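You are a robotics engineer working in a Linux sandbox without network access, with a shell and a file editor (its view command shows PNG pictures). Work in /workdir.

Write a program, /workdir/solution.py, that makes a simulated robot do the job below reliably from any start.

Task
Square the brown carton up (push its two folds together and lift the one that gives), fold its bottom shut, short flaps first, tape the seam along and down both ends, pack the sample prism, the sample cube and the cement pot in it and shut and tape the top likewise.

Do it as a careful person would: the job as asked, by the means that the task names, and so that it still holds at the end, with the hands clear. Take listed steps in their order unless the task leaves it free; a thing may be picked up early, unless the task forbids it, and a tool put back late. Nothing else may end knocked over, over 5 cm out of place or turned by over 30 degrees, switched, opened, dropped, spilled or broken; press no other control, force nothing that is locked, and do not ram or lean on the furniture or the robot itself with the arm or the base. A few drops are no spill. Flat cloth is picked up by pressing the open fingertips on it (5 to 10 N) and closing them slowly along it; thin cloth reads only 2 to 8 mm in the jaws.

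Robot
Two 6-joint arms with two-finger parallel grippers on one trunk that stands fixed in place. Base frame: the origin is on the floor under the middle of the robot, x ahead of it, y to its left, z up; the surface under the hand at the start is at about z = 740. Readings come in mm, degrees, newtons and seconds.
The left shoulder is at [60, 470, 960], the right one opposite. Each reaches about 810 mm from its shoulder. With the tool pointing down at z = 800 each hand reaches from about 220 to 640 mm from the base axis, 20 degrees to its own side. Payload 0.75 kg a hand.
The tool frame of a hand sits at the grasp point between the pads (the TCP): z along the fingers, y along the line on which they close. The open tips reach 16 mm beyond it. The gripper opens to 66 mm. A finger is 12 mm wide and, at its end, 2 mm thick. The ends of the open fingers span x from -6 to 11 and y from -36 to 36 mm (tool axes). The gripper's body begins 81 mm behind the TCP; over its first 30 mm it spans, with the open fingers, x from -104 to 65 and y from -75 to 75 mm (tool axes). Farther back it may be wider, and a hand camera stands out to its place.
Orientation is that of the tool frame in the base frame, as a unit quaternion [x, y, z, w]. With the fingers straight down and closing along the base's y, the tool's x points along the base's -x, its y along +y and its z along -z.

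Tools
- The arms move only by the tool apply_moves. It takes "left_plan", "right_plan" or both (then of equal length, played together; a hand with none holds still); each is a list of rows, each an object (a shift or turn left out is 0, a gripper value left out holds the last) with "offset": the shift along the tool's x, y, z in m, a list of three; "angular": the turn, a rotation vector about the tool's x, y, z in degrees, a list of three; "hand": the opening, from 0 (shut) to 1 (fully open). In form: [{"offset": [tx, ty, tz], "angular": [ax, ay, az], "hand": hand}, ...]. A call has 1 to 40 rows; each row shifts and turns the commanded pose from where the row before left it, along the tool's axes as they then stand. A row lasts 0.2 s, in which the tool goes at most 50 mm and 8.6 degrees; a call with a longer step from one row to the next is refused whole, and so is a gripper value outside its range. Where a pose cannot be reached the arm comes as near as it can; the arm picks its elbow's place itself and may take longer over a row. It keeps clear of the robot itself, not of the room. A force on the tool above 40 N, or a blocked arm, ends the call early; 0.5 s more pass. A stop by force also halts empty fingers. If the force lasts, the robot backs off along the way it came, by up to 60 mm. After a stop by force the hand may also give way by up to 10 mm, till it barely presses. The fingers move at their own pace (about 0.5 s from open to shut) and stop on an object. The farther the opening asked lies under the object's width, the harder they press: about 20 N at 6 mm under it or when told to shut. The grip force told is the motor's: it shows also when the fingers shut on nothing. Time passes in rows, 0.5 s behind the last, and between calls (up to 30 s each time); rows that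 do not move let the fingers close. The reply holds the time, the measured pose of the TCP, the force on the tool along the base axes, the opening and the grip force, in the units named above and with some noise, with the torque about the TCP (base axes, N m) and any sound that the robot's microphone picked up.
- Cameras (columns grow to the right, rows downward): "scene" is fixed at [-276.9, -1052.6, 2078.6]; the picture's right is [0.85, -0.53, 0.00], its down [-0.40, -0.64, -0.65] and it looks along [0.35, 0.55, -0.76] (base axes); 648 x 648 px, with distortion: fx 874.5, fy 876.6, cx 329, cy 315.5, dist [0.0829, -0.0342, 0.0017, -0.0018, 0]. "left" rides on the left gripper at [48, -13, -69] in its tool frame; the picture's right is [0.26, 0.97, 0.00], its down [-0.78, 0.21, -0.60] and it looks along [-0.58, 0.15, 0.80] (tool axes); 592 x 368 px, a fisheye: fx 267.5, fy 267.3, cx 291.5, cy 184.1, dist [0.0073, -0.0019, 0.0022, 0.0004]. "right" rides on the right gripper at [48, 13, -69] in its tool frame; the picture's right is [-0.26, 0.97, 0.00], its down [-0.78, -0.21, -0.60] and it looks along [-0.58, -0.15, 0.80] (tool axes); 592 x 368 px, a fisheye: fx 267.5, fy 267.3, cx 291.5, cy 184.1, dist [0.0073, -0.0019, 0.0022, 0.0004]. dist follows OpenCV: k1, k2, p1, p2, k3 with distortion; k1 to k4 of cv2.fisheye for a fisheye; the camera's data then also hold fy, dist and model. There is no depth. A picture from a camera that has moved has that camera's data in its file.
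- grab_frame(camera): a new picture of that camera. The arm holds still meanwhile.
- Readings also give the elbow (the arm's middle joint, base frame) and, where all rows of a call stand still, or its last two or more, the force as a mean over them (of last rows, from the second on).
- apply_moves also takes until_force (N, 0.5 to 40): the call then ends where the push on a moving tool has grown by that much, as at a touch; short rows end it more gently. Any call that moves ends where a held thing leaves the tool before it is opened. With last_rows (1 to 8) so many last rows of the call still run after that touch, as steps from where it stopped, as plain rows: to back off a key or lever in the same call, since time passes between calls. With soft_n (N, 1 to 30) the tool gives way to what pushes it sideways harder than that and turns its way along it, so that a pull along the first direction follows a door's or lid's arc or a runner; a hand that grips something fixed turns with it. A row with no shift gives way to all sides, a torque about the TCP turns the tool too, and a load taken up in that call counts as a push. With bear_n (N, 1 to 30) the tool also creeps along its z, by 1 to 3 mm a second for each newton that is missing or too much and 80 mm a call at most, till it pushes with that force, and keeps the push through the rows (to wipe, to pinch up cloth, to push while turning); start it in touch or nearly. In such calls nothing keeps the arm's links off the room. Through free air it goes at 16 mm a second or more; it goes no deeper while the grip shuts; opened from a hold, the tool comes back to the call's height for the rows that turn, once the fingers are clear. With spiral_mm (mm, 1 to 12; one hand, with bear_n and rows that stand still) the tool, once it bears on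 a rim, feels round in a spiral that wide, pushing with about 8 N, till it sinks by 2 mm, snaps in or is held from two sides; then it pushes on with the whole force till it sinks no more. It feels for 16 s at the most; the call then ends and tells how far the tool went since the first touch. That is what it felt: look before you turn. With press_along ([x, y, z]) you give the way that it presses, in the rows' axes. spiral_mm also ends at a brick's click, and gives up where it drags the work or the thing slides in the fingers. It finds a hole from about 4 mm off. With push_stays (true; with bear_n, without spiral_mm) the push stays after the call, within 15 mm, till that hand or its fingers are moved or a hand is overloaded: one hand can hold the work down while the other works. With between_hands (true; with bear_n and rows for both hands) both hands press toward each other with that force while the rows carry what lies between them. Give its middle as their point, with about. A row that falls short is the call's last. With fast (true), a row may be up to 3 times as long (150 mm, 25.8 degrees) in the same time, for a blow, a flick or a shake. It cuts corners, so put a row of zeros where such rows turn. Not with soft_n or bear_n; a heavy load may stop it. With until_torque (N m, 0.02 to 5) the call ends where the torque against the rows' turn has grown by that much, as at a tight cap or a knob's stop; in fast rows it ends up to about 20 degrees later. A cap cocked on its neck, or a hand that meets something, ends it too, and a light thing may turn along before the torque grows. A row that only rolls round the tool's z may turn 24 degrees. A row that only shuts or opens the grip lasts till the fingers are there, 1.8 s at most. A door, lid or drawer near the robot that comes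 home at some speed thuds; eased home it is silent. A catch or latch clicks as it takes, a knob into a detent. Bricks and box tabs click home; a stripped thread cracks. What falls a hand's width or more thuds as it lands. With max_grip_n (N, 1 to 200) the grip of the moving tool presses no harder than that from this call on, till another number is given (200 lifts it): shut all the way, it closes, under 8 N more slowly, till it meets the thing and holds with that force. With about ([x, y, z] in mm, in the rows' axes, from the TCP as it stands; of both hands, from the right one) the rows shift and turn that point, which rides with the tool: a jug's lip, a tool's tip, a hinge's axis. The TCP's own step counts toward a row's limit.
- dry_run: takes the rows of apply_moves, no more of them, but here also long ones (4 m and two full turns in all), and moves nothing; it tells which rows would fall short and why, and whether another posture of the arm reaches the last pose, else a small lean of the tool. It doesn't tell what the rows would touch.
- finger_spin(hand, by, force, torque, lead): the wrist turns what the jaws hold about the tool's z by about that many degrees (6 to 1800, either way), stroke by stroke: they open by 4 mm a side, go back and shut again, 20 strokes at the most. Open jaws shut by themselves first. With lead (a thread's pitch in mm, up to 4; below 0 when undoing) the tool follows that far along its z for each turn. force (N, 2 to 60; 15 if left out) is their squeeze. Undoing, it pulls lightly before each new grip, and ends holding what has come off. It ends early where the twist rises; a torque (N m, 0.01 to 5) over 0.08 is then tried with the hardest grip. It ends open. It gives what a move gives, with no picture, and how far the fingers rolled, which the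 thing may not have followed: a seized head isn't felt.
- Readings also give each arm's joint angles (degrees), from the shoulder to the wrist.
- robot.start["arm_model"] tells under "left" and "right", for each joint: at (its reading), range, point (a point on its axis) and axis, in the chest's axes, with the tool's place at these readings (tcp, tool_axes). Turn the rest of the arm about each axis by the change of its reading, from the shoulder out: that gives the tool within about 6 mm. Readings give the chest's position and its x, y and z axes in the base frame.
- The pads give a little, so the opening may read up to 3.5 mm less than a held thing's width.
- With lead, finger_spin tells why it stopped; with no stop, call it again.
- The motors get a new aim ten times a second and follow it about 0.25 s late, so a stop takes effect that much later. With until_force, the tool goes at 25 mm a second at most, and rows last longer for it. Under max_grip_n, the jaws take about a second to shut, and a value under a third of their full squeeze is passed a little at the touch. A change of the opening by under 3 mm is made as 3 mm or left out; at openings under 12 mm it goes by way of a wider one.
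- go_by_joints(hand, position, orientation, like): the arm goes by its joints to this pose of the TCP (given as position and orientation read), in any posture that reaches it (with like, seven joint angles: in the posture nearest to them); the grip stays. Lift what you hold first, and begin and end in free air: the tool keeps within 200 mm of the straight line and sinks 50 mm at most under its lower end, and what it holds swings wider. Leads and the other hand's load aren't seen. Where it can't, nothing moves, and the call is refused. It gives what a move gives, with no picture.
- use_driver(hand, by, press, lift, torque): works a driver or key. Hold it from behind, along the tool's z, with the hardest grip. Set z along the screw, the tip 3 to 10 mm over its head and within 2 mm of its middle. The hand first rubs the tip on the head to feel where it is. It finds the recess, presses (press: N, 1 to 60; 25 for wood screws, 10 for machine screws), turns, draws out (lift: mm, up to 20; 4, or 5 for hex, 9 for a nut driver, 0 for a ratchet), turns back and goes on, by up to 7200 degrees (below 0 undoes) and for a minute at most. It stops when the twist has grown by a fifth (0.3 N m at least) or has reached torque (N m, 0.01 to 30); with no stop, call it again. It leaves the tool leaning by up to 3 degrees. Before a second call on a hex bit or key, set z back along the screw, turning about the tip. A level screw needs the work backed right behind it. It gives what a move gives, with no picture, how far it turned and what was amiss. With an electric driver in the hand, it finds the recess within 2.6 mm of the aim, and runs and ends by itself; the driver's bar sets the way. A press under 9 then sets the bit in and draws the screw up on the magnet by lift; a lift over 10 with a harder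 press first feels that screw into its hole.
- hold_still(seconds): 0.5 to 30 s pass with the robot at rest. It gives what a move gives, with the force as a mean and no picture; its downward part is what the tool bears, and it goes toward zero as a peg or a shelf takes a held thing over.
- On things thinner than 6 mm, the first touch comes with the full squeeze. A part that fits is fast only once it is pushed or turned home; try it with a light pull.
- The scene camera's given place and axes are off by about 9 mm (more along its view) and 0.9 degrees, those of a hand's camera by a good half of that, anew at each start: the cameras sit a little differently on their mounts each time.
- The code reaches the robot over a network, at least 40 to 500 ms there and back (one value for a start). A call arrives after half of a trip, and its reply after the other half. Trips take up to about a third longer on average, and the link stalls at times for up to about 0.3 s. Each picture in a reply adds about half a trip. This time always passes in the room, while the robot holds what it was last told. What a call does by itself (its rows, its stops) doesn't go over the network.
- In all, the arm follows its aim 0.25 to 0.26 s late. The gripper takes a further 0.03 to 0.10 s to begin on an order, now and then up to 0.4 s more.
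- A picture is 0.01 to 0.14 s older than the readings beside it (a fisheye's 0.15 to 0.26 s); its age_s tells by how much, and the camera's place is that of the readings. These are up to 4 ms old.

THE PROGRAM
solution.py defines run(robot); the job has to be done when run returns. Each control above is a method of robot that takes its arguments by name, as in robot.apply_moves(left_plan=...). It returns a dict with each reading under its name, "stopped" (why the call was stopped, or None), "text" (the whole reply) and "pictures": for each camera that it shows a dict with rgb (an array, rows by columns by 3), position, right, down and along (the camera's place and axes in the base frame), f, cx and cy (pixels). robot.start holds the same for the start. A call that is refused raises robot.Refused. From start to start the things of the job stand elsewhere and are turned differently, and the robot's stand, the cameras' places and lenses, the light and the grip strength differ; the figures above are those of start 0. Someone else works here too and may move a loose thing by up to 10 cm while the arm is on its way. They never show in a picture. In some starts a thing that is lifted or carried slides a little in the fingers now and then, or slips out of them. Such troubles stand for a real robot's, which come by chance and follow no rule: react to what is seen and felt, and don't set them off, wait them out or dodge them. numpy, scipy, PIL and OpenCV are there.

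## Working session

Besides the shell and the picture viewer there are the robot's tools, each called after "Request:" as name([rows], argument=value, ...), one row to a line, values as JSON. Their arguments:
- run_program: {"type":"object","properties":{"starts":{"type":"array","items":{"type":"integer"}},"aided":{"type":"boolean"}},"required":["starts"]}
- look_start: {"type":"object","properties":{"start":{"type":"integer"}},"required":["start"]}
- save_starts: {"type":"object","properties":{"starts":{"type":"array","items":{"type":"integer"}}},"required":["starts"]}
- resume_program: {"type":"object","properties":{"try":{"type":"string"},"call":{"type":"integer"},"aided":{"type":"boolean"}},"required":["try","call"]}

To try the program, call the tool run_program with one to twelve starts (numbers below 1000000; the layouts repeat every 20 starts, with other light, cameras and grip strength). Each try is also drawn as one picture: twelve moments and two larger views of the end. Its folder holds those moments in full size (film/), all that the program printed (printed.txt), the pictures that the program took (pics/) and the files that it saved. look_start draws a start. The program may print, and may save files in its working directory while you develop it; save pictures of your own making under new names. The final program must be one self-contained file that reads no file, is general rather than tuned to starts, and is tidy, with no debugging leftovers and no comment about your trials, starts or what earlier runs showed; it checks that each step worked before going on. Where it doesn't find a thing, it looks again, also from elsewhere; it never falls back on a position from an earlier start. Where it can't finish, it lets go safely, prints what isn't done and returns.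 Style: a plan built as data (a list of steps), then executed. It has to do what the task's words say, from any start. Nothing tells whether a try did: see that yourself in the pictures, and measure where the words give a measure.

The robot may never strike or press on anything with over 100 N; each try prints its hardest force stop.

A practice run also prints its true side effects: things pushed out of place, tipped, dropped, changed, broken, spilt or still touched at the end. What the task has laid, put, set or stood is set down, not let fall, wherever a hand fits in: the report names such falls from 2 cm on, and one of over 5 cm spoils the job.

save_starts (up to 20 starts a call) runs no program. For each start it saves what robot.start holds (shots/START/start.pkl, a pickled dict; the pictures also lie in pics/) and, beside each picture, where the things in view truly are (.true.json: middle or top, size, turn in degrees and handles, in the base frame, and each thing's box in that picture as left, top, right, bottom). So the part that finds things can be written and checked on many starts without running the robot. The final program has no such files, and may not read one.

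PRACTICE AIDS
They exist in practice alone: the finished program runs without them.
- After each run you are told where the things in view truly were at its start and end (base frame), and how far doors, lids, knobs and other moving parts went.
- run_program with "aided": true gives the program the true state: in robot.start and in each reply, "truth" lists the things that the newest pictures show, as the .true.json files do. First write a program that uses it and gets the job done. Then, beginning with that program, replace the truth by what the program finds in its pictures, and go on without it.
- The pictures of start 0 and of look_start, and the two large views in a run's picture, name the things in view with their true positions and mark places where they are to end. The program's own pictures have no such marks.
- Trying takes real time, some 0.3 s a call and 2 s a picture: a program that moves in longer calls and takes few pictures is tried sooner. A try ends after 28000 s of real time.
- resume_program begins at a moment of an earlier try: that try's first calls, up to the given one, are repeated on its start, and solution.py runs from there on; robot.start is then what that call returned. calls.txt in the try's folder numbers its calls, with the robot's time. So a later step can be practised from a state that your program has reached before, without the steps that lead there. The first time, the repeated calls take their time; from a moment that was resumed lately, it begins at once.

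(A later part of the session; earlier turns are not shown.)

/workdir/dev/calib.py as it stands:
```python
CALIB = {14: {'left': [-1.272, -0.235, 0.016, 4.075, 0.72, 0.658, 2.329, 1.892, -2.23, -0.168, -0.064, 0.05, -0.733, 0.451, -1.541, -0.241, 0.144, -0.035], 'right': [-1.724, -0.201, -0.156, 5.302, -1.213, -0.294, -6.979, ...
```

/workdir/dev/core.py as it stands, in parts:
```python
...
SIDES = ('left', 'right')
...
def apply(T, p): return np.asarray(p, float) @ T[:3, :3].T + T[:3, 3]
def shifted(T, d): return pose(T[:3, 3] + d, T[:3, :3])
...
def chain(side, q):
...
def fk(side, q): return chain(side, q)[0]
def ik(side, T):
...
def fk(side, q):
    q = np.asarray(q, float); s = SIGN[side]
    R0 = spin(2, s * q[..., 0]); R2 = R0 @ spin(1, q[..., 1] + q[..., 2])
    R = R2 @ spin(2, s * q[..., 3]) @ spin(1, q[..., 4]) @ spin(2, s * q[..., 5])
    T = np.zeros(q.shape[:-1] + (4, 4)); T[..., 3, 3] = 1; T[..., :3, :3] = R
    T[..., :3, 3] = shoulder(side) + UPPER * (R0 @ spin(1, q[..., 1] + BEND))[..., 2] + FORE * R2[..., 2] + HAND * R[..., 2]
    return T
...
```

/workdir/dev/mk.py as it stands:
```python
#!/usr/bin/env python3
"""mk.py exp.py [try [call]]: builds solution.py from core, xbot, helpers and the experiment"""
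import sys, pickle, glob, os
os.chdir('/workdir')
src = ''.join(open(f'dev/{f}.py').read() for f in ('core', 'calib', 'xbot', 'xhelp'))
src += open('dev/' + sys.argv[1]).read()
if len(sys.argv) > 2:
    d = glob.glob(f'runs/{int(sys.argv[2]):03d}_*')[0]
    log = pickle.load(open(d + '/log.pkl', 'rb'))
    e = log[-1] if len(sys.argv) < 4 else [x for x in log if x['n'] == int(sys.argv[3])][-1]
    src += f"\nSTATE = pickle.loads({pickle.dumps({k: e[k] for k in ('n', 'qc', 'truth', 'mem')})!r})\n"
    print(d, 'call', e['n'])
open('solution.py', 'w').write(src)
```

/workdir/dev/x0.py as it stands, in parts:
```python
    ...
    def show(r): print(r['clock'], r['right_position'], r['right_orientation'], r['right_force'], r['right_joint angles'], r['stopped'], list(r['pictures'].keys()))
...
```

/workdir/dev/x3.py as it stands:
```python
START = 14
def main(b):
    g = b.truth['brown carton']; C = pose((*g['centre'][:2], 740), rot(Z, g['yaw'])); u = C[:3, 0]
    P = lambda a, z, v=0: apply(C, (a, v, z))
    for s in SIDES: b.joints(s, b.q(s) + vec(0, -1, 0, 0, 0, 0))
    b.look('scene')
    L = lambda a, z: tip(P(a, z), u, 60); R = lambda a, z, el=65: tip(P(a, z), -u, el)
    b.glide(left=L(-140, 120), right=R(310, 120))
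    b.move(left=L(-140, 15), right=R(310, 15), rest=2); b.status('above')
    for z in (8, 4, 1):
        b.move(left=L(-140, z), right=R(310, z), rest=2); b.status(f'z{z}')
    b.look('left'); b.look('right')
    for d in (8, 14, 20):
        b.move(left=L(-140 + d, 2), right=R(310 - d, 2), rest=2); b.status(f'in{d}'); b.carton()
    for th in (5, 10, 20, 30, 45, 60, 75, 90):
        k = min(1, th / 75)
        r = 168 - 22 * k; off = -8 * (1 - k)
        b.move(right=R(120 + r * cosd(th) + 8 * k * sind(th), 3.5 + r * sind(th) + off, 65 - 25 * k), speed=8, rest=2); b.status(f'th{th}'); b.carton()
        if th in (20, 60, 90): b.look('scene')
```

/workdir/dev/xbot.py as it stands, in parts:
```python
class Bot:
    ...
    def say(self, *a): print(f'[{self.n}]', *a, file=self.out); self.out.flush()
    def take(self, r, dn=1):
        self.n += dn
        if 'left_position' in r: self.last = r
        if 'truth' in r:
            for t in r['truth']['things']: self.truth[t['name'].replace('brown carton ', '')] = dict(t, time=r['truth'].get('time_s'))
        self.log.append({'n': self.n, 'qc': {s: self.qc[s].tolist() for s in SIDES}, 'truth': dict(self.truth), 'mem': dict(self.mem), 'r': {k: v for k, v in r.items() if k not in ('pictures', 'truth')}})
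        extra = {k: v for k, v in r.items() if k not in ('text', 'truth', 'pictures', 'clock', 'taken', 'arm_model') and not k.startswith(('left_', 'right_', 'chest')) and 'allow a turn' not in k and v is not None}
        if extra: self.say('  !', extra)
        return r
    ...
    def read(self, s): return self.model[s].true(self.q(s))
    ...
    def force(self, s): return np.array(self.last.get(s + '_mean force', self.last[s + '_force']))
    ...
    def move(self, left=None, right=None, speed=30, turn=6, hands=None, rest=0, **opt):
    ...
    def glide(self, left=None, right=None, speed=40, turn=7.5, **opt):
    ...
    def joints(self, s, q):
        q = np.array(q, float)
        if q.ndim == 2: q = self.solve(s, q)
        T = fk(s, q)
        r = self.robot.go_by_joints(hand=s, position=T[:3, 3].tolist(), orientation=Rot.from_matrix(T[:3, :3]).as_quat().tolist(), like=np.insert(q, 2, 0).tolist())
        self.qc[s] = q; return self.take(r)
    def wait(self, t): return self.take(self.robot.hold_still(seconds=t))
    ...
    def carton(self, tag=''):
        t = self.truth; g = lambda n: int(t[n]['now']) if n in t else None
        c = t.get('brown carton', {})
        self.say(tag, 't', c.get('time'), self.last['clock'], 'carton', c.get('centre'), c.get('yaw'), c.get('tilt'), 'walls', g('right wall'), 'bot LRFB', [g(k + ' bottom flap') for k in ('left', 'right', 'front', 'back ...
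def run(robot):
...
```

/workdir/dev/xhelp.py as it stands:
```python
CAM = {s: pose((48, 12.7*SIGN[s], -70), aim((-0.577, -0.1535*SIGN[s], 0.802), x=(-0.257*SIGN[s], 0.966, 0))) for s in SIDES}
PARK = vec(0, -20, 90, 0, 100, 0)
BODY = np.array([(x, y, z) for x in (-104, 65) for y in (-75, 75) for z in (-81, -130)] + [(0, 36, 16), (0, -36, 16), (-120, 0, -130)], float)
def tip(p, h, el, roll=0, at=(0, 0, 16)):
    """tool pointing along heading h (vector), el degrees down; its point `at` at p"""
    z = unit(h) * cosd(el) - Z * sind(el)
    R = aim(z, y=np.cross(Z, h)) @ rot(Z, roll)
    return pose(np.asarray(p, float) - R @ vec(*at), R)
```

View /workdir/tmp/s.png

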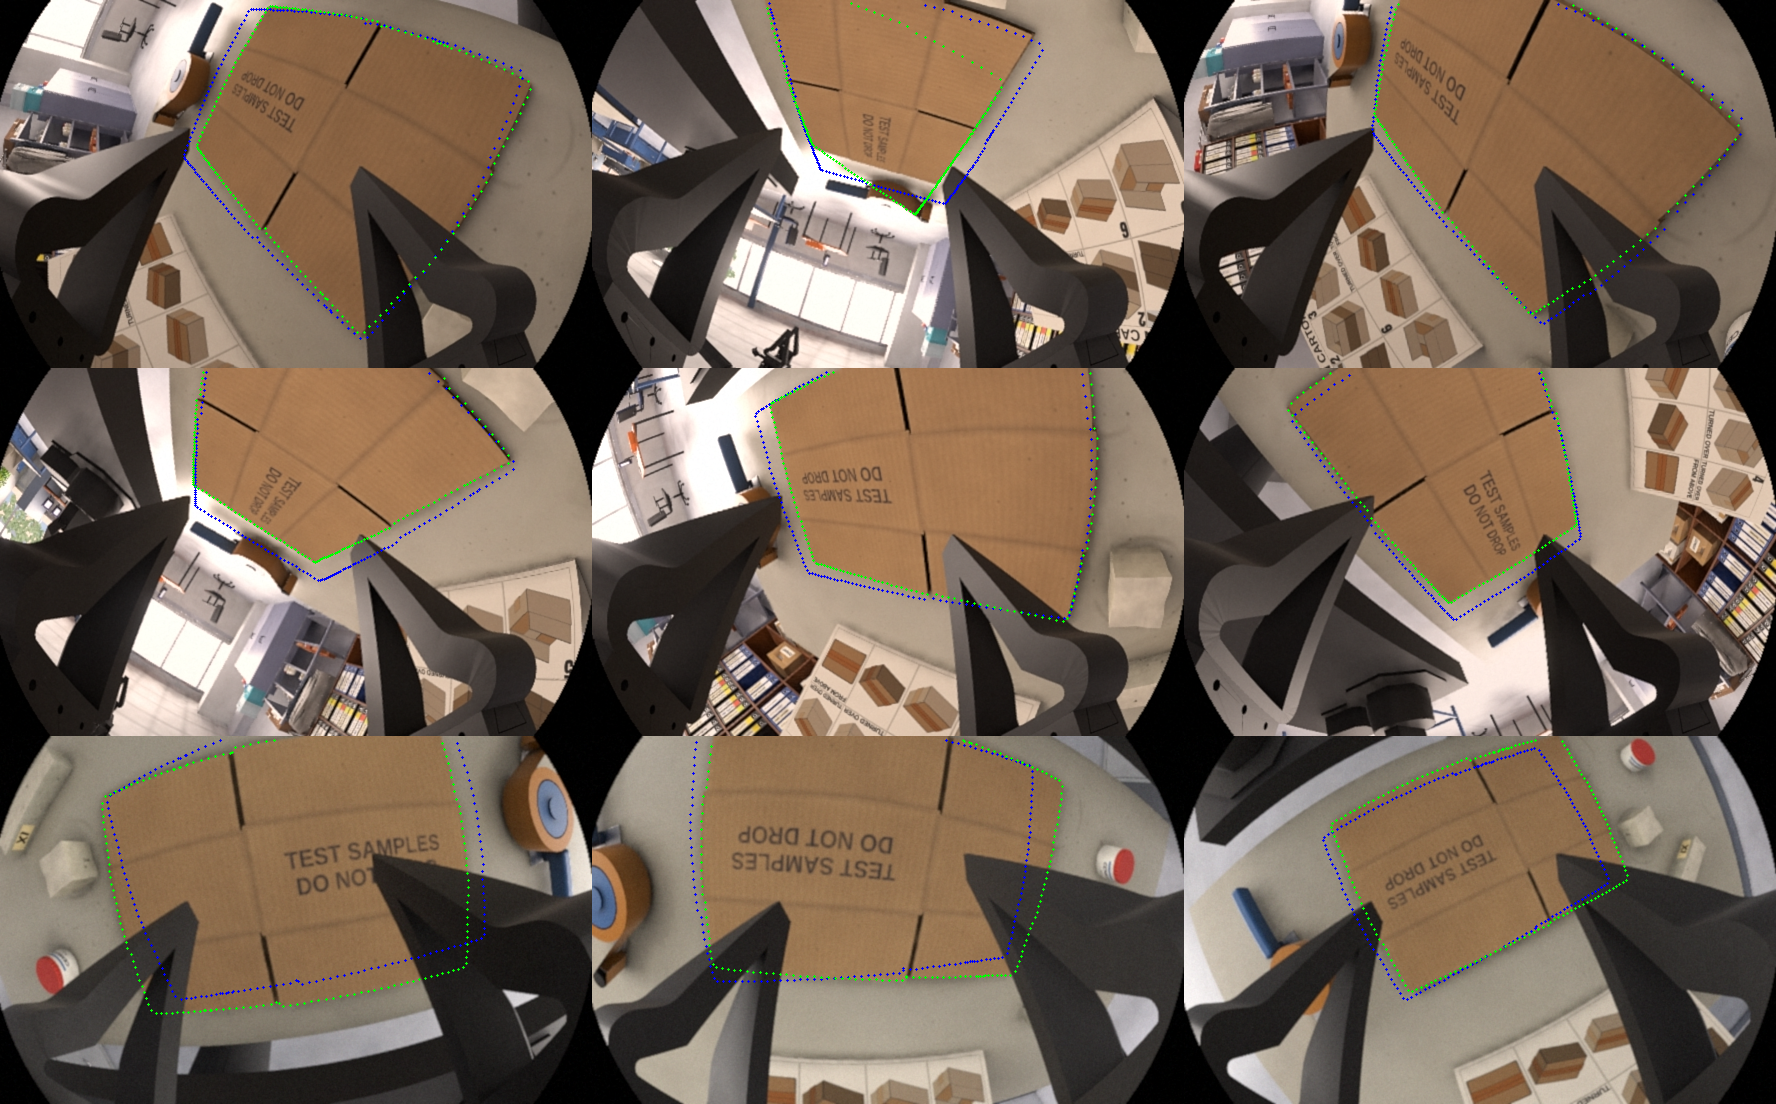

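```bash
cd /workdir; python3 - <<'EOF'
s=open('dev/xbot.py').read()
s=s.replace("for t in r['truth']['things']: self.truth[t['name'].replace('brown carton ', '')] = dict(t, time=r['truth'].get('time_s'))","for t in r['truth']: self.truth[t['name'].replace('brown carton ', '')] = dict(t, time=self.n)")
s=s.replace("'t', c.get('time'), self.last['clock'], ","'' if c.get('time') == self.n else 'OLD', ")
open('dev/xbot.py','w').write(s)
s=open('dev/show.py').read()
s=s.replace("d = glob","import os\nif os.path.exists('/workdir/tmp/s.png'): os.remove('/workdir/tmp/s.png')\nd = glob",1)
open('dev/show.py','w').write(s)
EOF
dev/mk.py x3.py
```

```text
(no output)
```

Request:
run_program(starts=[14], aided=true)

```text
start 14: the program ran to its end; ended at 30 s after 24 calls; force stops 0; side effects: sp carton left is still touched; picture: runs/006_start14/film.png
truly, at the start (base frame, mm): brown carton middle [400.0, -165.0, 742.0], turned -90.0 degrees; sample prism middle [536.0, 168.0, 760.0], turned -50.0 degrees; brown carton inside top [350.0, -165.0, 828.0], turned -90.0 degrees; sample cube middle [318.0, 72.0, 765.0], turned -53.0 degrees; cement pot middle [417.0, 162.0, 763.0], turned 175.0 degrees; brown carton back wall middle [400.0, -335.0, 752.0], turned to 178.0 degrees (shut 90.0, open 0.0); brown carton right wall middle [400.0, -370.0, 745.0], turned to 2.0 degrees (shut 90.0, open 0.0); brown carton back top flap middle [499.0, -335.0, 752.0], turned to 0.0 degrees (shut 90.0, open 0.0); brown carton back bottom flap middle [301.0, -335.0, 752.0], turned to 0.0 degrees (shut 90.0, open 0.0); brown carton right top flap middle [495.0, -370.0, 745.0], turned to -0.0 degrees (shut 90.0, open 0.0); brown carton right bottom flap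 middle [305.0, -370.0, 745.0], turned to -0.0 degrees (shut 90.0, open 0.0); brown carton left wall middle [400.0, -130.0, 749.0], turned to 2.0 degrees (shut 90.0, open 0.0); brown carton front top flap middle [499.0, -165.0, 742.0], turned to 0.0 degrees (shut 90.0, open 0.0); brown carton front bottom flap middle [301.0, -165.0, 742.0], turned to 0.0 degrees (shut 90.0, open 0.0); brown carton left top flap middle [495.0, -130.0, 749.0], turned to 0.0 degrees (shut 90.0, open 0.0); brown carton left bottom flap middle [305.0, -130.0, 749.0], turned to 0.0 degrees (shut 90.0, open 0.0)
truly, at the end (base frame, mm): brown carton middle [399.0, -157.0, 742.0], turned -89.0 degrees; sample prism middle [536.0, 168.0, 760.0], turned -50.0 degrees; brown carton inside top [350.0, -158.0, 828.0], turned -89.0 degrees; sample cube middle [318.0, 72.0, 765.0], turned -53.0 degrees; cement pot middle [417.0, 162.0, 763.0], turned 175.0 degrees; brown carton left wall middle [399.0, -122.0, 749.0], turned to 2.0 degrees (shut 90.0, open 0.0); brown carton left top flap middle [494.0, -121.0, 749.0], turned to 0.0 degrees (shut 90.0, open 0.0); brown carton back wall middle [401.0, -327.0, 752.0], turned to 178.0 degrees (shut 90.0, open 0.0); brown carton left bottom flap middle [304.0, -123.0, 749.0], turned to 0.0 degrees (shut 90.0, open 0.0); brown carton right wall middle [401.0, -363.0, 745.0], turned to 2.0 degrees (shut 90.0, open 0.0); brown carton front top flap middle [498.0, -156.0, 742.0], turned to 0.0 degrees (shut 90.0, open 0.0); brown carton back bottom flap middle [302.0, -328.0, 752.0], turned to 0.0 degrees (shut 90.0, open 0.0); brown carton back top flap middle [500.0, -326.0, 752.0], turned to 0.0 degrees (shut 90.0, open 0.0); brown carton front bottom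 flap middle [300.0, -159.0, 742.0], turned to 0.0 degrees (shut 90.0, open 0.0); brown carton right bottom flap middle [307.0, -364.0, 745.0], turned to -0.0 degrees (shut 90.0, open 0.0); brown carton right top flap middle [496.0, -361.0, 745.0], turned to -0.0 degrees (shut 90.0, open 0.0)
truly, parts that move: brown carton back wall turns from 90 (shut) to 0 (open) degrees: 178 at the start, 178 to 178 on the way, 178 at the end; brown carton right wall turns from 90 (shut) to 0 (open) degrees: 2 at the start, 2 to 2 on the way, 2 at the end; brown carton back top flap turns from 90 (shut) to 0 (open) degrees: 0 at the start, 0 to 0 on the way, 0 at the end; brown carton back bottom flap turns from 90 (shut) to 0 (open) degrees: 0 at the start, 0 to 0 on the way, 0 at the end; brown carton right top flap turns from 90 (shut) to 0 (open) degrees: -0 at the start, -0 to -0 on the way, -0 at the end; brown carton right bottom flap turns from 90 (shut) to 0 (open) degrees: -0 at the start, -0 to -0 on the way, -0 at the end; brown carton left wall turns from 90 (shut) to 0 (open) degrees: 2 at the start, 2 to 2 on the way, 2 at the end; brown carton front top flap turns from 90 (shut) to 0 (open) degrees: 0 at the start, 0 to 0 on the way, 0 at the end
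```

```bash
cd /workdir; dev/show.py 6 x0.75; cat runs/006*/log.txt
```

```text
[5] above L p[398 -15 763] e[-2.4  1.9 -6.2] F[ 0.7 -0.8  1.3] w66 R p[ 398 -482  766] e[-2.   0.  -3.1] F[-0.3 -0.4  1.4] w66
[6] z8 L p[398 -15 759] e[-2.4  1.8 -2.6] F[-2.3  3.7  6.7] w66 R p[ 396 -481  760] e[-3.6  0.8 -2.1] F[-1.2 -0.2  2.9] w66
[7] z4 L p[398 -15 758] e[-1.6  2.1  0.6] F[-5.9  8.2 12.3] w65 R p[ 397 -482  760] e[-2.6  0.1  1.5] F[-6.  -0.7 15.3] w65
[8] z1 L p[399 -15 758] e[-1.1  1.5  3.1] F[-5.7  7.9 13.4] w65 R p[ 397 -482  760] e[-2.7 -0.1  4.1] F[-9.2 -1.2 22.4] w65
[11] in8 L p[404 -19 759] e[4.1 6.  2.8] F[-8.7 13.8 16.4] w65 R p[ 398 -482  760] e[-1.7 -7.9  3.2] F[-8.6 -4.5 22.3] w64
[11]   carton [400.0, -165.0, 742.0] -90.0 0 walls 2 bot LRFB [0, 0, 0, 0] top [0, 0, 0, 0]
[12] in14 L p[407 -23 759] e[7.  8.2 2.8] F[-8.  13.4 15.5] w65 R p[ 398 -481  760] e[ -1.8 -12.8   3.4] F[-10.   -7.1  23.1] w64
[12]   carton [400.0, -165.0, 742.0] -90.0 0 walls 2 bot LRFB [0, 0, 0, 0] top [0, 0, 0, 0]
[13] in20 L p[411 -27 758] e[10.9 10.2  1.9] F[-7.7 14.1 15.7] w65 R p[ 398 -480  760] e[ -1.8 -18.2   3. ] F[-11.  -10.   23.8] w64
[13]   carton [400.0, -165.0, 742.0] -90.0 0 walls 2 bot LRFB [0, 0, 0, 0] top [0, 0, 0, 0]
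[14] th5 L p[411 -27 758] e[11.2  9.8  2.5] F[-6.9 13.1 15.3] w65 R p[ 398 -459  762] e[-1.8 -0.6 -3.2] F[-0.4 -0.   0.7] w66
[14]   carton [400.0, -159.0, 742.0] -90.0 0 walls 2 bot LRFB [0, 0, 0, 0] top [0, 0, 0, 0]
[15] th10 L p[412 -27 759] e[11.7  9.5  3. ] F[-6.9 12.8 14.7] w65 R p[ 395 -455  770] e[-5.1 -0.1 -9.3] F[ 1.6 -0.4 -3.2] w66
[15]   carton [399.0, -157.0, 742.0] -89.0 0 walls 2 bot LRFB [0, 0, 0, 0] top [0, 0, 0, 0]
[16] th20 L p[412 -27 759] e[11.7  9.5  3. ] F[-6.4 12.6 14.7] w65 R p[ 394 -446  797] e[-6.   0.8 -9.7] F[ 1.9 -0.2 -2.9] w66
[16]   carton [399.0, -157.0, 742.0] -89.0 0 walls 2 bot LRFB [0, 0, 0, 0] top [0, 0, 0, 0]
[18] th30 L p[411 -27 758] e[11.5  9.8  1.9] F[-5.8 11.8 14.3] w65 R p[ 395 -435  822] e[-4.9 -1.6 -9.5] F[ 1.5 -0.3 -2.8] w66
[18]   carton [399.0, -157.0, 742.0] -89.0 0 walls 2 bot LRFB [0, 0, 0, 0] top [0, 0, 0, 0]
[19] th45 L p[412 -28 758] e[11.9  9.3  2.5] F[-5.4 11.7 14.3] w65 R p[ 396 -409  853] e[-4.4 -0.5 -8.8] F[ 1.7 -0.2 -2.4] w66
[19]   carton [399.0, -157.0, 742.0] -89.0 0 walls 2 bot LRFB [0, 0, 0, 0] top [0, 0, 0, 0]
[20] th60 L p[412 -28 758] e[11.6  9.5  2.4] F[-5.5 11.7 14.1] w65 R p[ 399 -379  875] e[-1.  -2.3 -8.9] F[ 3.5 -0.6 -2.6] w66
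[20]   carton [399.0, -157.0, 742.0] -89.0 0 walls 2 bot LRFB [0, 0, 0, 0] top [0, 0, 0, 0]
[22] th75 L p[412 -28 758] e[11.6  9.5  2.4] F[-5.1 11.5 14.2] w65 R p[ 400 -346  886] e[ 0.3 -3.  -8.5] F[ 3.7 -0.5 -1.6] w66
[22]   carton [399.0, -157.0, 742.0] -89.0 0 walls 2 bot LRFB [0, 0, 0, 0] top [0, 0, 0, 0]
[23] th90 L p[412 -28 758] e[11.6  9.5  2.4] F[-5.1 10.7 14.6] w65 R p[ 397 -307  890] e[-3.1 -1.7 -9.9] F[ 3.4 -0.6 -2.2] w66
[23]   carton [399.0, -157.0, 742.0] -89.0 0 walls 2 bot LRFB [0, 0, 0, 0] top [0, 0, 0, 0]
```

View /workdir/tmp/s.png

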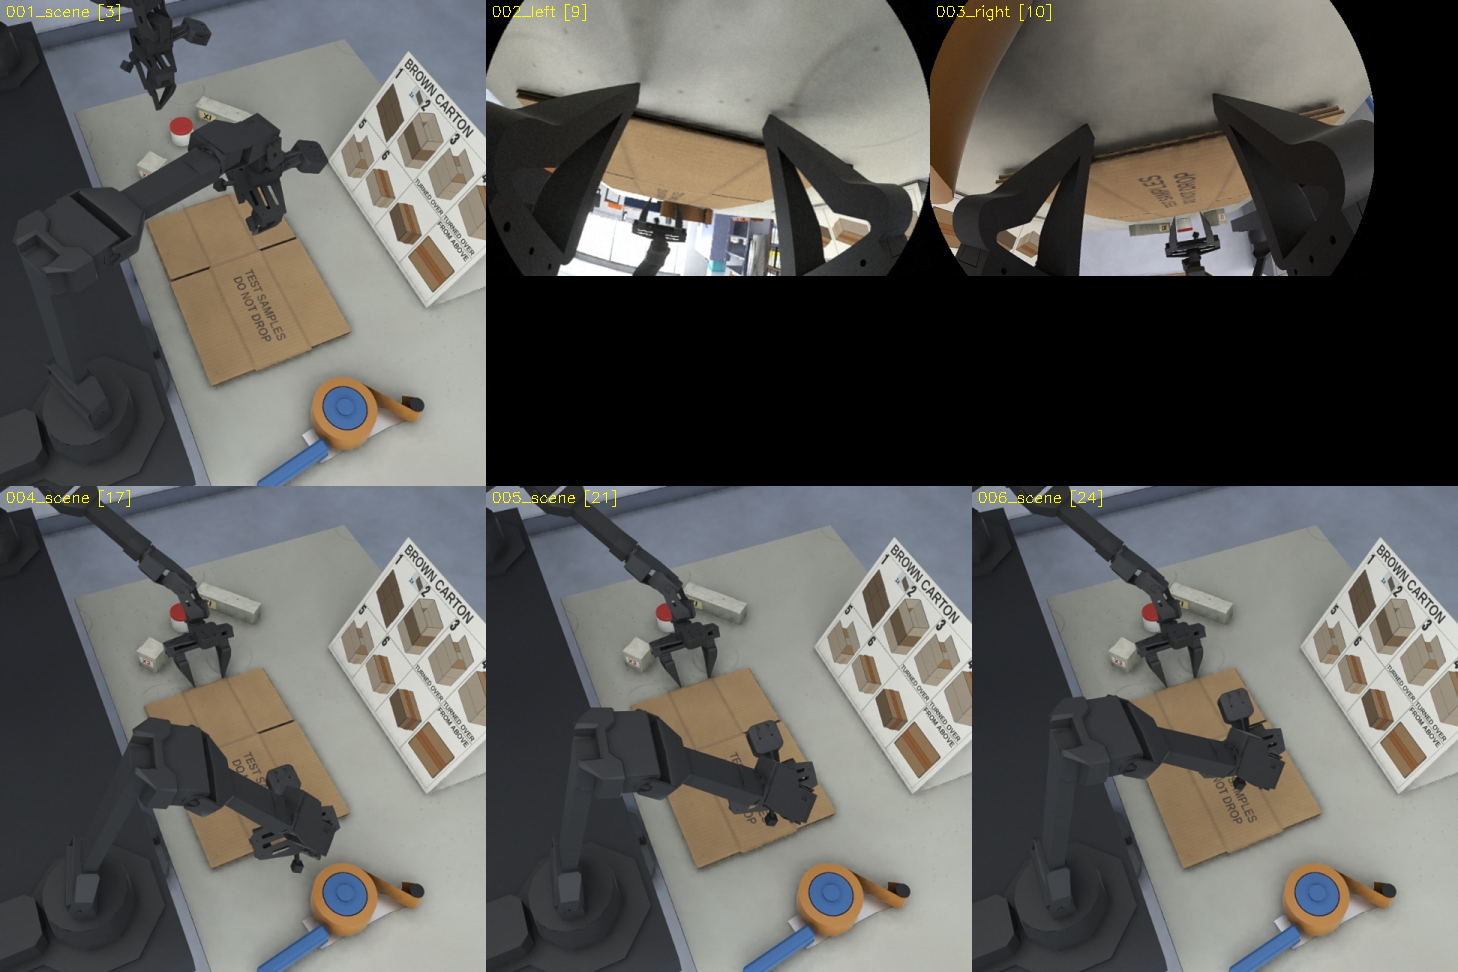

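```bash
cd /workdir; cat > dev/stiff.py <<'EOF'
import glob,sys
for f in ('core','calib','xhelp'): exec(open(f'/workdir/dev/{f}.py').read())
np.set_printoptions(precision=2, suppress=True, linewidth=200)
def jac(side,q):
    T,pts,axes=chain(side,q)
    return np.array([np.r_[np.cross(a,T[:3,3]-p)/1000,a] for p,a in zip(pts,axes)]).T
def gravity(side,q):
    T,pts,axes=chain(side,q)
    ms=[(0.8,(pts[1]+pts[2])/2,1),(0.75,(pts[2]+pts[3])/2,2),(0.12,pts[3]+T[:3,2]*45,4),(0.65,apply(T,(-12,0,-105)),5)]
    return np.array([sum(m*9.81e-3*np.dot(np.cross(c-pts[j],-Z),axes[j]) for m,c,k in ms if k>=j) for j in range(6)])
rows=[]
for run in sys.argv[1:]:
  for d in glob.glob(f'/workdir/runs/{int(run):03d}_*'):
    for e in pickle.load(open(d+'/log.pkl','rb')):
        r=e['r']
        if 'left_mean force' not in r: continue
        for s in SIDES:
            q=np.delete(r[s+'_joint angles'],2)
            if 'qc' in e: qc=np.array(e['qc'][s])
            else:
                qs=ik(s,np.array(e['cmd'][s])); qc=min(qs,key=lambda a:np.abs(a-q).sum())
            tau=jac(s,q).T@np.r_[r[s+'_mean force'],r[s+'_moment']]
            rows.append((q-qc,tau,gravity(s,q)))
E,Tq,G=map(np.array,zip(*rows))
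for j in range(6):
    A=np.column_stack([Tq[:,j],G[:,j],np.ones(len(E))]); c=np.linalg.lstsq(A,E[:,j],rcond=None)[0]
    print(j,'deg/Nm',c,'K Nm/rad',57.3/c[0],'rms',np.std(A@c-E[:,j]),'range',E[:,j].min(),E[:,j].max(),Tq[:,j].min(),Tq[:,j].max())
EOF
python3 dev/stiff.py 6
```

```text
0 deg/Nm [0.91 0.   0.07] K Nm/rad 62.92568202470551 rms 0.15993170789777467 range -2.9430683008512144 0.13048166700434827 -3.670034222774432 0.022334925434657107
1 deg/Nm [ 0.24 -0.03  1.12] K Nm/rad 238.77841444097206 rms 0.23717927110319315 range -0.7802243565652063 1.5151874851445744 -6.582254490958657 0.5830942456996394
2 deg/Nm [ 0.29  0.37 -0.51] K Nm/rad 197.39957712158264 rms 0.14905796899154483 range -0.16512073652420156 0.9746644057598388 -1.076362504205407 0.4772323562871613
3 deg/Nm [0.82 0.33 0.02] K Nm/rad 69.59125029857032 rms 0.34312266978314326 range -1.0911756556816066 0.36850289155517046 -0.9118459615805203 0.13838473562767922
4 deg/Nm [ 0.46 -0.64 -0.12] K Nm/rad 125.12188528777807 rms 0.2027988740454679 range -0.5389252002632219 1.10184829983681 -1.015409638067687 2.254742287593356
5 deg/Nm [ 2.56 14.4  -0.04] K Nm/rad 22.36122433262464 rms 0.17199436473922727 range -0.7034146162601473 0.5382621488358268 -0.16955011244974644 0.18011146261782604
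```

```bash
cd /workdir; python3 dev/stiff.py 4
```

```text
0 deg/Nm [-0.04  0.   -0.55] K Nm/rad -1338.1621906762205 rms 0.548188347821929 range -1.6 0.5210084901659364 -0.8845680942395188 1.2522665140547145
1 deg/Nm [ 0.38  0.04 -0.02] K Nm/rad 148.9442249712783 rms 0.4973550899154639 range -0.6433946981474392 1.8398787305473903 -0.8490586363569698 1.5725744307940461
2 deg/Nm [ 0.16 -0.35  1.18] K Nm/rad 347.91383797572746 rms 0.31985358975061967 range -1.4241493198322672 0.9135093142178619 -2.2098760596834985 2.1812901530975375
3 deg/Nm [-0.36  0.79  0.63] K Nm/rad -158.06619529590142 rms 0.6032042658648795 range -1.2403813553563197 1.6 -0.3066379171804565 0.2752704607347904
4 deg/Nm [-0.01  0.35  0.12] K Nm/rad -4197.272834309936 rms 0.24133628073550256 range -0.5000000000000142 1.1317275504766968 -1.8157336179984265 1.9926575921665406
5 deg/Nm [ 2.47  7.16 -0.45] K Nm/rad 23.22754980181897 rms 0.3958662870219277 range -1.2 1.2223504795239846 -0.0819957426121028 0.06655194850507355
```

```bash
cd /workdir; cat > dev/x4.py <<'EOF'
START = 14
def main(b):
    rng = np.random.default_rng(0)
    np.set_printoptions(precision=2)
    def st(tag): b.say(tag, *[f"{s[0]} q{np.round(b.qc[s]).astype(int)} e{b.q(s)-b.qc[s]} F{b.force(s)}" for s in SIDES[1:]])
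    b.wait(0.5); st('start')
    for s in SIDES: b.joints(s, PARK); st('joints'); b.wait(0.5); st('wait')
    for i in range(45):
        tg = {}
        for s in SIDES:
            while True:
                q = rng.uniform((-50, -30, 30, -90, 15, -120), (15, 55, 140, 90, 115, 120))
                P = apply(fk(s, q), BODY)
                if all(apply(fk(s, b.qc[s] + t * (q - b.qc[s])), BODY)[:, 2].min() > 900 for t in np.linspace(0.1, 1, 8)) and (P[:, 0].max() < 560 or P[:, 2].min() > 1050 or np.abs(P[:, 1]).min() > 520): break
            tg[s] = q
        b.glide(**tg); b.wait(0.5); b.log[-1]['r']['tag'] = 'free'
        if i % 5 == 0: st(i)
    b.glide(left=PARK, right=PARK); b.wait(0.5); st('park')
    b.joints('right', PARK); b.wait(0.5); st('joints')
    T = tip((330, -400, 790), -Y, 90); b.glide(right=T); b.wait(0.5); st('above')
    b.move(right=shifted(T, -50 * Z), until_force=6); st('touch'); b.say(b.last['text'][:100]); b.wait(0.5); st('wait')
    b.move(right=T, rest=3); st('up')
    b.joints('right', T); b.wait(0.5); st('joints')
EOF
dev/mk.py x4.py
```

```text
(no output)
```

Request:
run_program(starts=[14])

```text
start 14: the program ran to its end; ended at 324 s after 107 calls; force stops 0; side effects: none; picture: runs/007_start14/film.png
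truly, at the start (base frame, mm): brown carton middle [400.0, -165.0, 742.0], turned -90.0 degrees; sample prism middle [536.0, 168.0, 760.0], turned -50.0 degrees; brown carton inside top [350.0, -165.0, 828.0], turned -90.0 degrees; sample cube middle [318.0, 72.0, 765.0], turned -53.0 degrees; cement pot middle [417.0, 162.0, 763.0], turned 175.0 degrees; brown carton back wall middle [400.0, -335.0, 752.0], turned to 178.0 degrees (shut 90.0, open 0.0); brown carton right wall middle [400.0, -370.0, 745.0], turned to 2.0 degrees (shut 90.0, open 0.0); brown carton back top flap middle [499.0, -335.0, 752.0], turned to 0.0 degrees (shut 90.0, open 0.0); brown carton back bottom flap middle [301.0, -335.0, 752.0], turned to 0.0 degrees (shut 90.0, open 0.0); brown carton right top flap middle [495.0, -370.0, 745.0], turned to -0.0 degrees (shut 90.0, open 0.0); brown carton right bottom flap middle [305.0, -370.0, 745.0], turned to -0.0 degrees (shut 90.0, open 0.0); brown carton left wall middle [400.0, -130.0, 749.0], turned to 2.0 degrees (shut 90.0, open 0.0); brown carton front top flap middle [499.0, -165.0, 742.0], turned to 0.0 degrees (shut 90.0, open 0.0); brown carton front bottom flap middle [301.0, -165.0, 742.0], turned to 0.0 degrees (shut 90.0, open 0.0); brown carton left top flap middle [495.0, -130.0, 749.0], turned to 0.0 degrees (shut 90.0, open 0.0); brown carton left bottom flap middle [305.0, -130.0, 749.0], turned to 0.0 degrees (shut 90.0, open 0.0)
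truly, at the end (base frame, mm): brown carton middle [401.0, -165.0, 742.0], turned -90.0 degrees; sample prism middle [536.0, 168.0, 760.0], turned -50.0 degrees; brown carton inside top [352.0, -165.0, 828.0], turned -90.0 degrees; sample cube middle [318.0, 72.0, 765.0], turned -53.0 degrees; cement pot middle [417.0, 162.0, 763.0], turned 175.0 degrees; brown carton right bottom flap middle [305.0, -370.0, 745.0], turned to 0.0 degrees (shut 90.0, open 0.0); brown carton back bottom flap middle [301.0, -334.0, 751.0], turned to 0.3 degrees (shut 90.0, open 0.0); brown carton right wall middle [399.0, -371.0, 745.0], turned to 2.0 degrees (shut 90.0, open 0.0); brown carton back wall middle [400.0, -335.0, 752.0], turned to 178.0 degrees (shut 90.0, open 0.0); brown carton right top flap middle [494.0, -371.0, 745.0], turned to 0.0 degrees (shut 90.0, open 0.0); brown carton back top flap middle [499.0, -336.0, 752.0], turned to 0.0 degrees (shut 90.0, open 0.0); blue tape gun middle [414.0, -606.0, 769.0], turned 10.0 degrees; brown carton front bottom flap middle [302.0, -165.0, 742.0], turned to -0.0 degrees (shut 90.0, open 0.0); brown carton left bottom flap middle [307.0, -130.0, 749.0], turned to 0.0 degrees (shut 90.0, open 0.0); brown carton left wall middle [401.0, -130.0, 749.0], turned to 2.0 degrees (shut 90.0, open 0.0); brown carton front top flap middle [500.0, -166.0, 742.0], turned to -0.0 degrees (shut 90.0, open 0.0)
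truly, parts that move: brown carton back wall turns from 90 (shut) to 0 (open) degrees: 178 at the start, 178 to 178 on the way, 178 at the end; brown carton right wall turns from 90 (shut) to 0 (open) degrees: 2 at the start, 2 to 2 on the way, 2 at the end; brown carton back top flap turns from 90 (shut) to 0 (open) degrees: 0 at the start, 0 to 0 on the way, 0 at the end; brown carton back bottom flap turns from 90 (shut) to 0 (open) degrees: 0 at the start, 0 to 0.3 on the way, 0.3 at the end; brown carton right top flap turns from 90 (shut) to 0 (open) degrees: -0 at the start, -0 to -0 on the way, 0 at the end; brown carton right bottom flap turns from 90 (shut) to 0 (open) degrees: -0 at the start, -0 to -0 on the way, 0 at the end; brown carton left wall turns from 90 (shut) to 0 (open) degrees: 2 at the start, 2 to 2 on the way, 2 at the end; brown carton front top flap turns from 90 (shut) to 0 (open) degrees: 0 at the start, 0 to 0 on the way, -0 at the end
```

```bash
cd /workdir; cat runs/007*/log.txt; python3 dev/stiff.py 7
```

```text
[1] start r q[27  7 94  0 80 27] e[0.  0.  0.1 0.1 0.  0. ] F[0.42 0.7  0.51]
[2] joints r q[27  7 94  0 80 27] e[ 0.   0.   0.1  0.2 -0.1  0. ] F[0.8 0.4 0. ]
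[3] wait r q[27  7 94  0 80 27] e[-0.1  0.   0.1  0.2 -0.1  0. ] F[0.96 0.64 0.54]
[4] joints r q[  0 -20  90   0 100   0] e[ 0.4  0.9  0.8 -0.2 -0.2  0.2] F[-0.3 -0.7 -2.5]
[5] wait r q[  0 -20  90   0 100   0] e[ 0.4  0.9  0.8 -0.2 -0.2  0.2] F[ 0.85  0.29 -1.92]
[7] 0 r q[  6 -27 110 -58 101  10] e[ 0.17  0.75  0.14  0.38  0.18 -0.25] F[ 2.9  -0.3   1.53]
[17] 5 r q[-49   1  39  27  42  49] e[ 0.15  0.57  0.65 -0.37  0.52 -0.34] F[-1.14  1.87 -4.22]
[27] 10 r q[ -26    5   90  -70   56 -120] e[0.25 0.02 1.34 0.33 0.21 0.33] F[-2.95  2.3  -1.02]
[38] 15 r q[ -1 -23  77 -19  35 105] e[ 0.07  0.83  0.66 -0.02  0.58  0.  ] F[ 0.74 -0.13 -1.3 ]
[48] 20 r q[-40 -13  78   2  34  67] e[-0.2   1.36 -0.25  0.41  0.74 -0.29] F[ 2.34 -2.79  3.1 ]
[58] 25 r q[ -1 -16 106 -26 107  60] e[ 0.05  0.66 -0.22  0.09  0.49 -0.27] F[3.62 0.   1.43]
[67]   ! {'left hand out of reach, approached as far as the arm can': 'row 3 (row 3: the arm is stretched; short by 28.0 mm and 4.0 degrees)'}
[68] 30 r q[-15  34  68 -34  87 -11] e[0. 0. 0. 0. 0. 0.] F[ 7.33 -1.62 -0.25]
[78] 35 r q[ -1 -24  72 -31  72  37] e[ 0.87 -2.71  2.06 -1.43 -0.34  0.77] F[-1.63 -0.75 -3.88]
[88] 40 r q[-44  -9 118  61  54  75] e[-0.84 -0.48  0.16  1.15  0.93 -1.21] F[ 3.18 -2.49  0.11]
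[98] park r q[  0 -20  90   0 100   0] e[-0.3 -1.6  0.5 -0.4 -0.4  0.1] F[ 2.98 -0.04  2.19]
[100] joints r q[  0 -20  90   0 100   0] e[-0.3  0.   0.5  0.1 -0.1 -0.1] F[-1.01  0.13 -0.83]
[102] above r q[ 17  10 134  -6  38 106] e[-0.54  0.54 -0.05  0.14 -0.24 -0.77] F[ 0.52 -0.05  1.68]
[103]   ! {'stopped': "stopped in row 2 (right hand): the force on the tool changed by as much as was asked; the commanded pose now lies on the row's line, as far along as the tool got", 'stopped in row 2 (right hand)': "the force on the tool changed by as much as was asked; the commanded pose now lies on the row's line, as far along as the tool got"}
[103] touch r q[ 16  17 135  -6  30 106] e[0. 0. 0. 0. 0. 0.] F[-0.5 -0.9  5.1]
[103] clock: 319.2
left_position: [333.8, 470.9, 1163.8]
left_orientation: [0.002, 0.997, 0.002, 0.083]
le
[104] wait r q[ 16  17 135  -6  30 106] e[0. 0. 0. 0. 0. 0.] F[-0.97  0.14  4.55]
[105] up r q[ 17  10 134  -6  38 106] e[-0.24  0.94  0.15  0.34  0.06 -0.47] F[-0.58 -0.22 -3.47]
[107] joints r q[ 17  10 134  -6  38 106] e[-0.14  0.84  0.15  0.14  0.06 -0.07] F[ 1.27  0.1  -1.52]
0 deg/Nm [ 0.04  0.   -0.09] K Nm/rad 1582.0919766374857 rms 0.420945541339536 range -2.3734602759470533 1.141224212699365 -1.2797986538917274 1.4997083898387187
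1 deg/Nm [ 0.21 -0.06  0.58] K Nm/rad 267.93191766173004 rms 0.761664436978001 range -2.7080427890195544 1.5883164038746158 -1.3999107808898132 1.5091410301403008
2 deg/Nm [ 0.41  0.18 -0.19] K Nm/rad 140.72401525365075 rms 0.5497842974532073 range -1.0910238788818276 2.1243968284902053 -1.5818832917384478 1.7915269632776587
3 deg/Nm [0.16 1.   0.05] K Nm/rad 355.4202603193811 rms 0.7385774567153598 range -1.4326035582455958 5.098578606013831 -0.4094325705475715 0.4018671924920208
4 deg/Nm [ 0.04  0.3  -0.03] K Nm/rad 1425.6579378696947 rms 0.3278074976619429 range -1.137129048350971 1.1287397054201733 -1.402104101064806 1.4861425749204025
5 deg/Nm [-0.35 -0.62 -0.13] K Nm/rad -163.38677651475584 rms 0.5008099865556833 range -2.463100759474898 1.249029057625009 -0.05426209208245776 0.06139186797260519
```

```bash
cd /workdir; sed -i "s/        if 'left_mean force' not in r: continue/        if 'left_mean force' not in r or (run=='7' and not (5<e['n']<66 and 'tag' in r)): continue/" dev/stiff.py; python3 dev/stiff.py 7; python3 - <<'EOF'
exec(open('/workdir/dev/core.py').read())
L=pickle.load(open('/workdir/runs/007_start14/log.pkl','rb'))
for e in L[63:69]: print(e['n'],np.array(e['qc']['left']),e['r']['left_joint angles'],e['r']['left_position'])
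print(L[67]['r']['text'][:300])
EOF
```

```text
0 deg/Nm [ 0.01  0.   -0.02] K Nm/rad 4636.694597356896 rms 0.20914541037262308 range -0.6236443867949077 0.44140853974080585 -1.2797986538917274 1.4997083898387187
1 deg/Nm [ 0.43 -0.01  0.52] K Nm/rad 132.15196458673904 rms 0.4187584914441244 range -0.35832103822382333 1.477545831893672 -1.0305817601042275 1.049101861571304
2 deg/Nm [ 0.49  0.18 -0.06] K Nm/rad 115.94852502084868 rms 0.44811534387357904 range -0.3800133276267772 2.1243968284902053 -1.3268493756029114 1.3835314770434168
3 deg/Nm [-0.1   0.97 -0.03] K Nm/rad -584.6405484505507 rms 0.33401216252436966 range -1.2851226689652009 1.1414445203601673 -0.4094325705475715 0.2946916796224456
4 deg/Nm [-0.02  0.44  0.01] K Nm/rad -2696.543726250117 rms 0.26946927667292814 range -0.71679300934899 0.7390652267765532 -1.120147975250266 1.4842246925759317
5 deg/Nm [-0.02  0.46 -0.03] K Nm/rad -2688.72246682398 rms 0.42602716902944376 range -1.3220100059122188 1.249029057625009 -0.05426209208245776 0.04542340653388926
63 [ 13.1 -23.9 115.9  -4.4  28.  -32.1] [12.7, -22.8, 0.0, 115.8, -4.2, 28.6, -32.8] [459.8, 386.7, 1139.4]
64 [ 13.1 -23.9 115.9  -4.4  28.  -32.1] [12.7, -22.8, 0.0, 115.8, -4.2, 28.6, -32.8] [459.7, 386.6, 1139.3]
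65 [ 11.8 -27.4  37.3 -85.   81.6 -67.1] [12.9, -27.1, 0.0, 37.2, -86.0, 81.6, -67.3] [91.6, 665.2, 1576.0]
66 [ 11.8 -27.4  37.3 -85.   81.6 -67.1] [12.9, -27.1, 0.0, 37.1, -86.1, 82.0, -67.3] [90.9, 665.3, 1574.6]
67 [ -2.7 -27.3  43.  -63.4  80.6 -63.3] [-2.7, -27.3, 0.0, 43.0, -63.4, 80.6, -63.3] [141.4, 650.1, 1550.3]
68 [ -2.7 -27.3  43.  -63.4  80.6 -63.3] [-3.1, -27.3, 0.0, 43.0, -62.9, 80.6, -63.3] [141.8, 650.0, 1549.9]
clock: 210.8
left_position: [141.4, 650.1, 1550.3]
left_orientation: [0.077, 0.689, 0.681, 0.235]
left_force: [-1.1, 0.2, 3.4]
left_moment: [-0.09, 0.05, 0.05]
left_width: 66.0
left_gripper_force: 0.1
left_joint angles: [-2.7, -27.3, 0.0, 43.0, -63.4, 80.6, -63.3]
left_elbow: [-24.8, 466.0, 1253.9]
```

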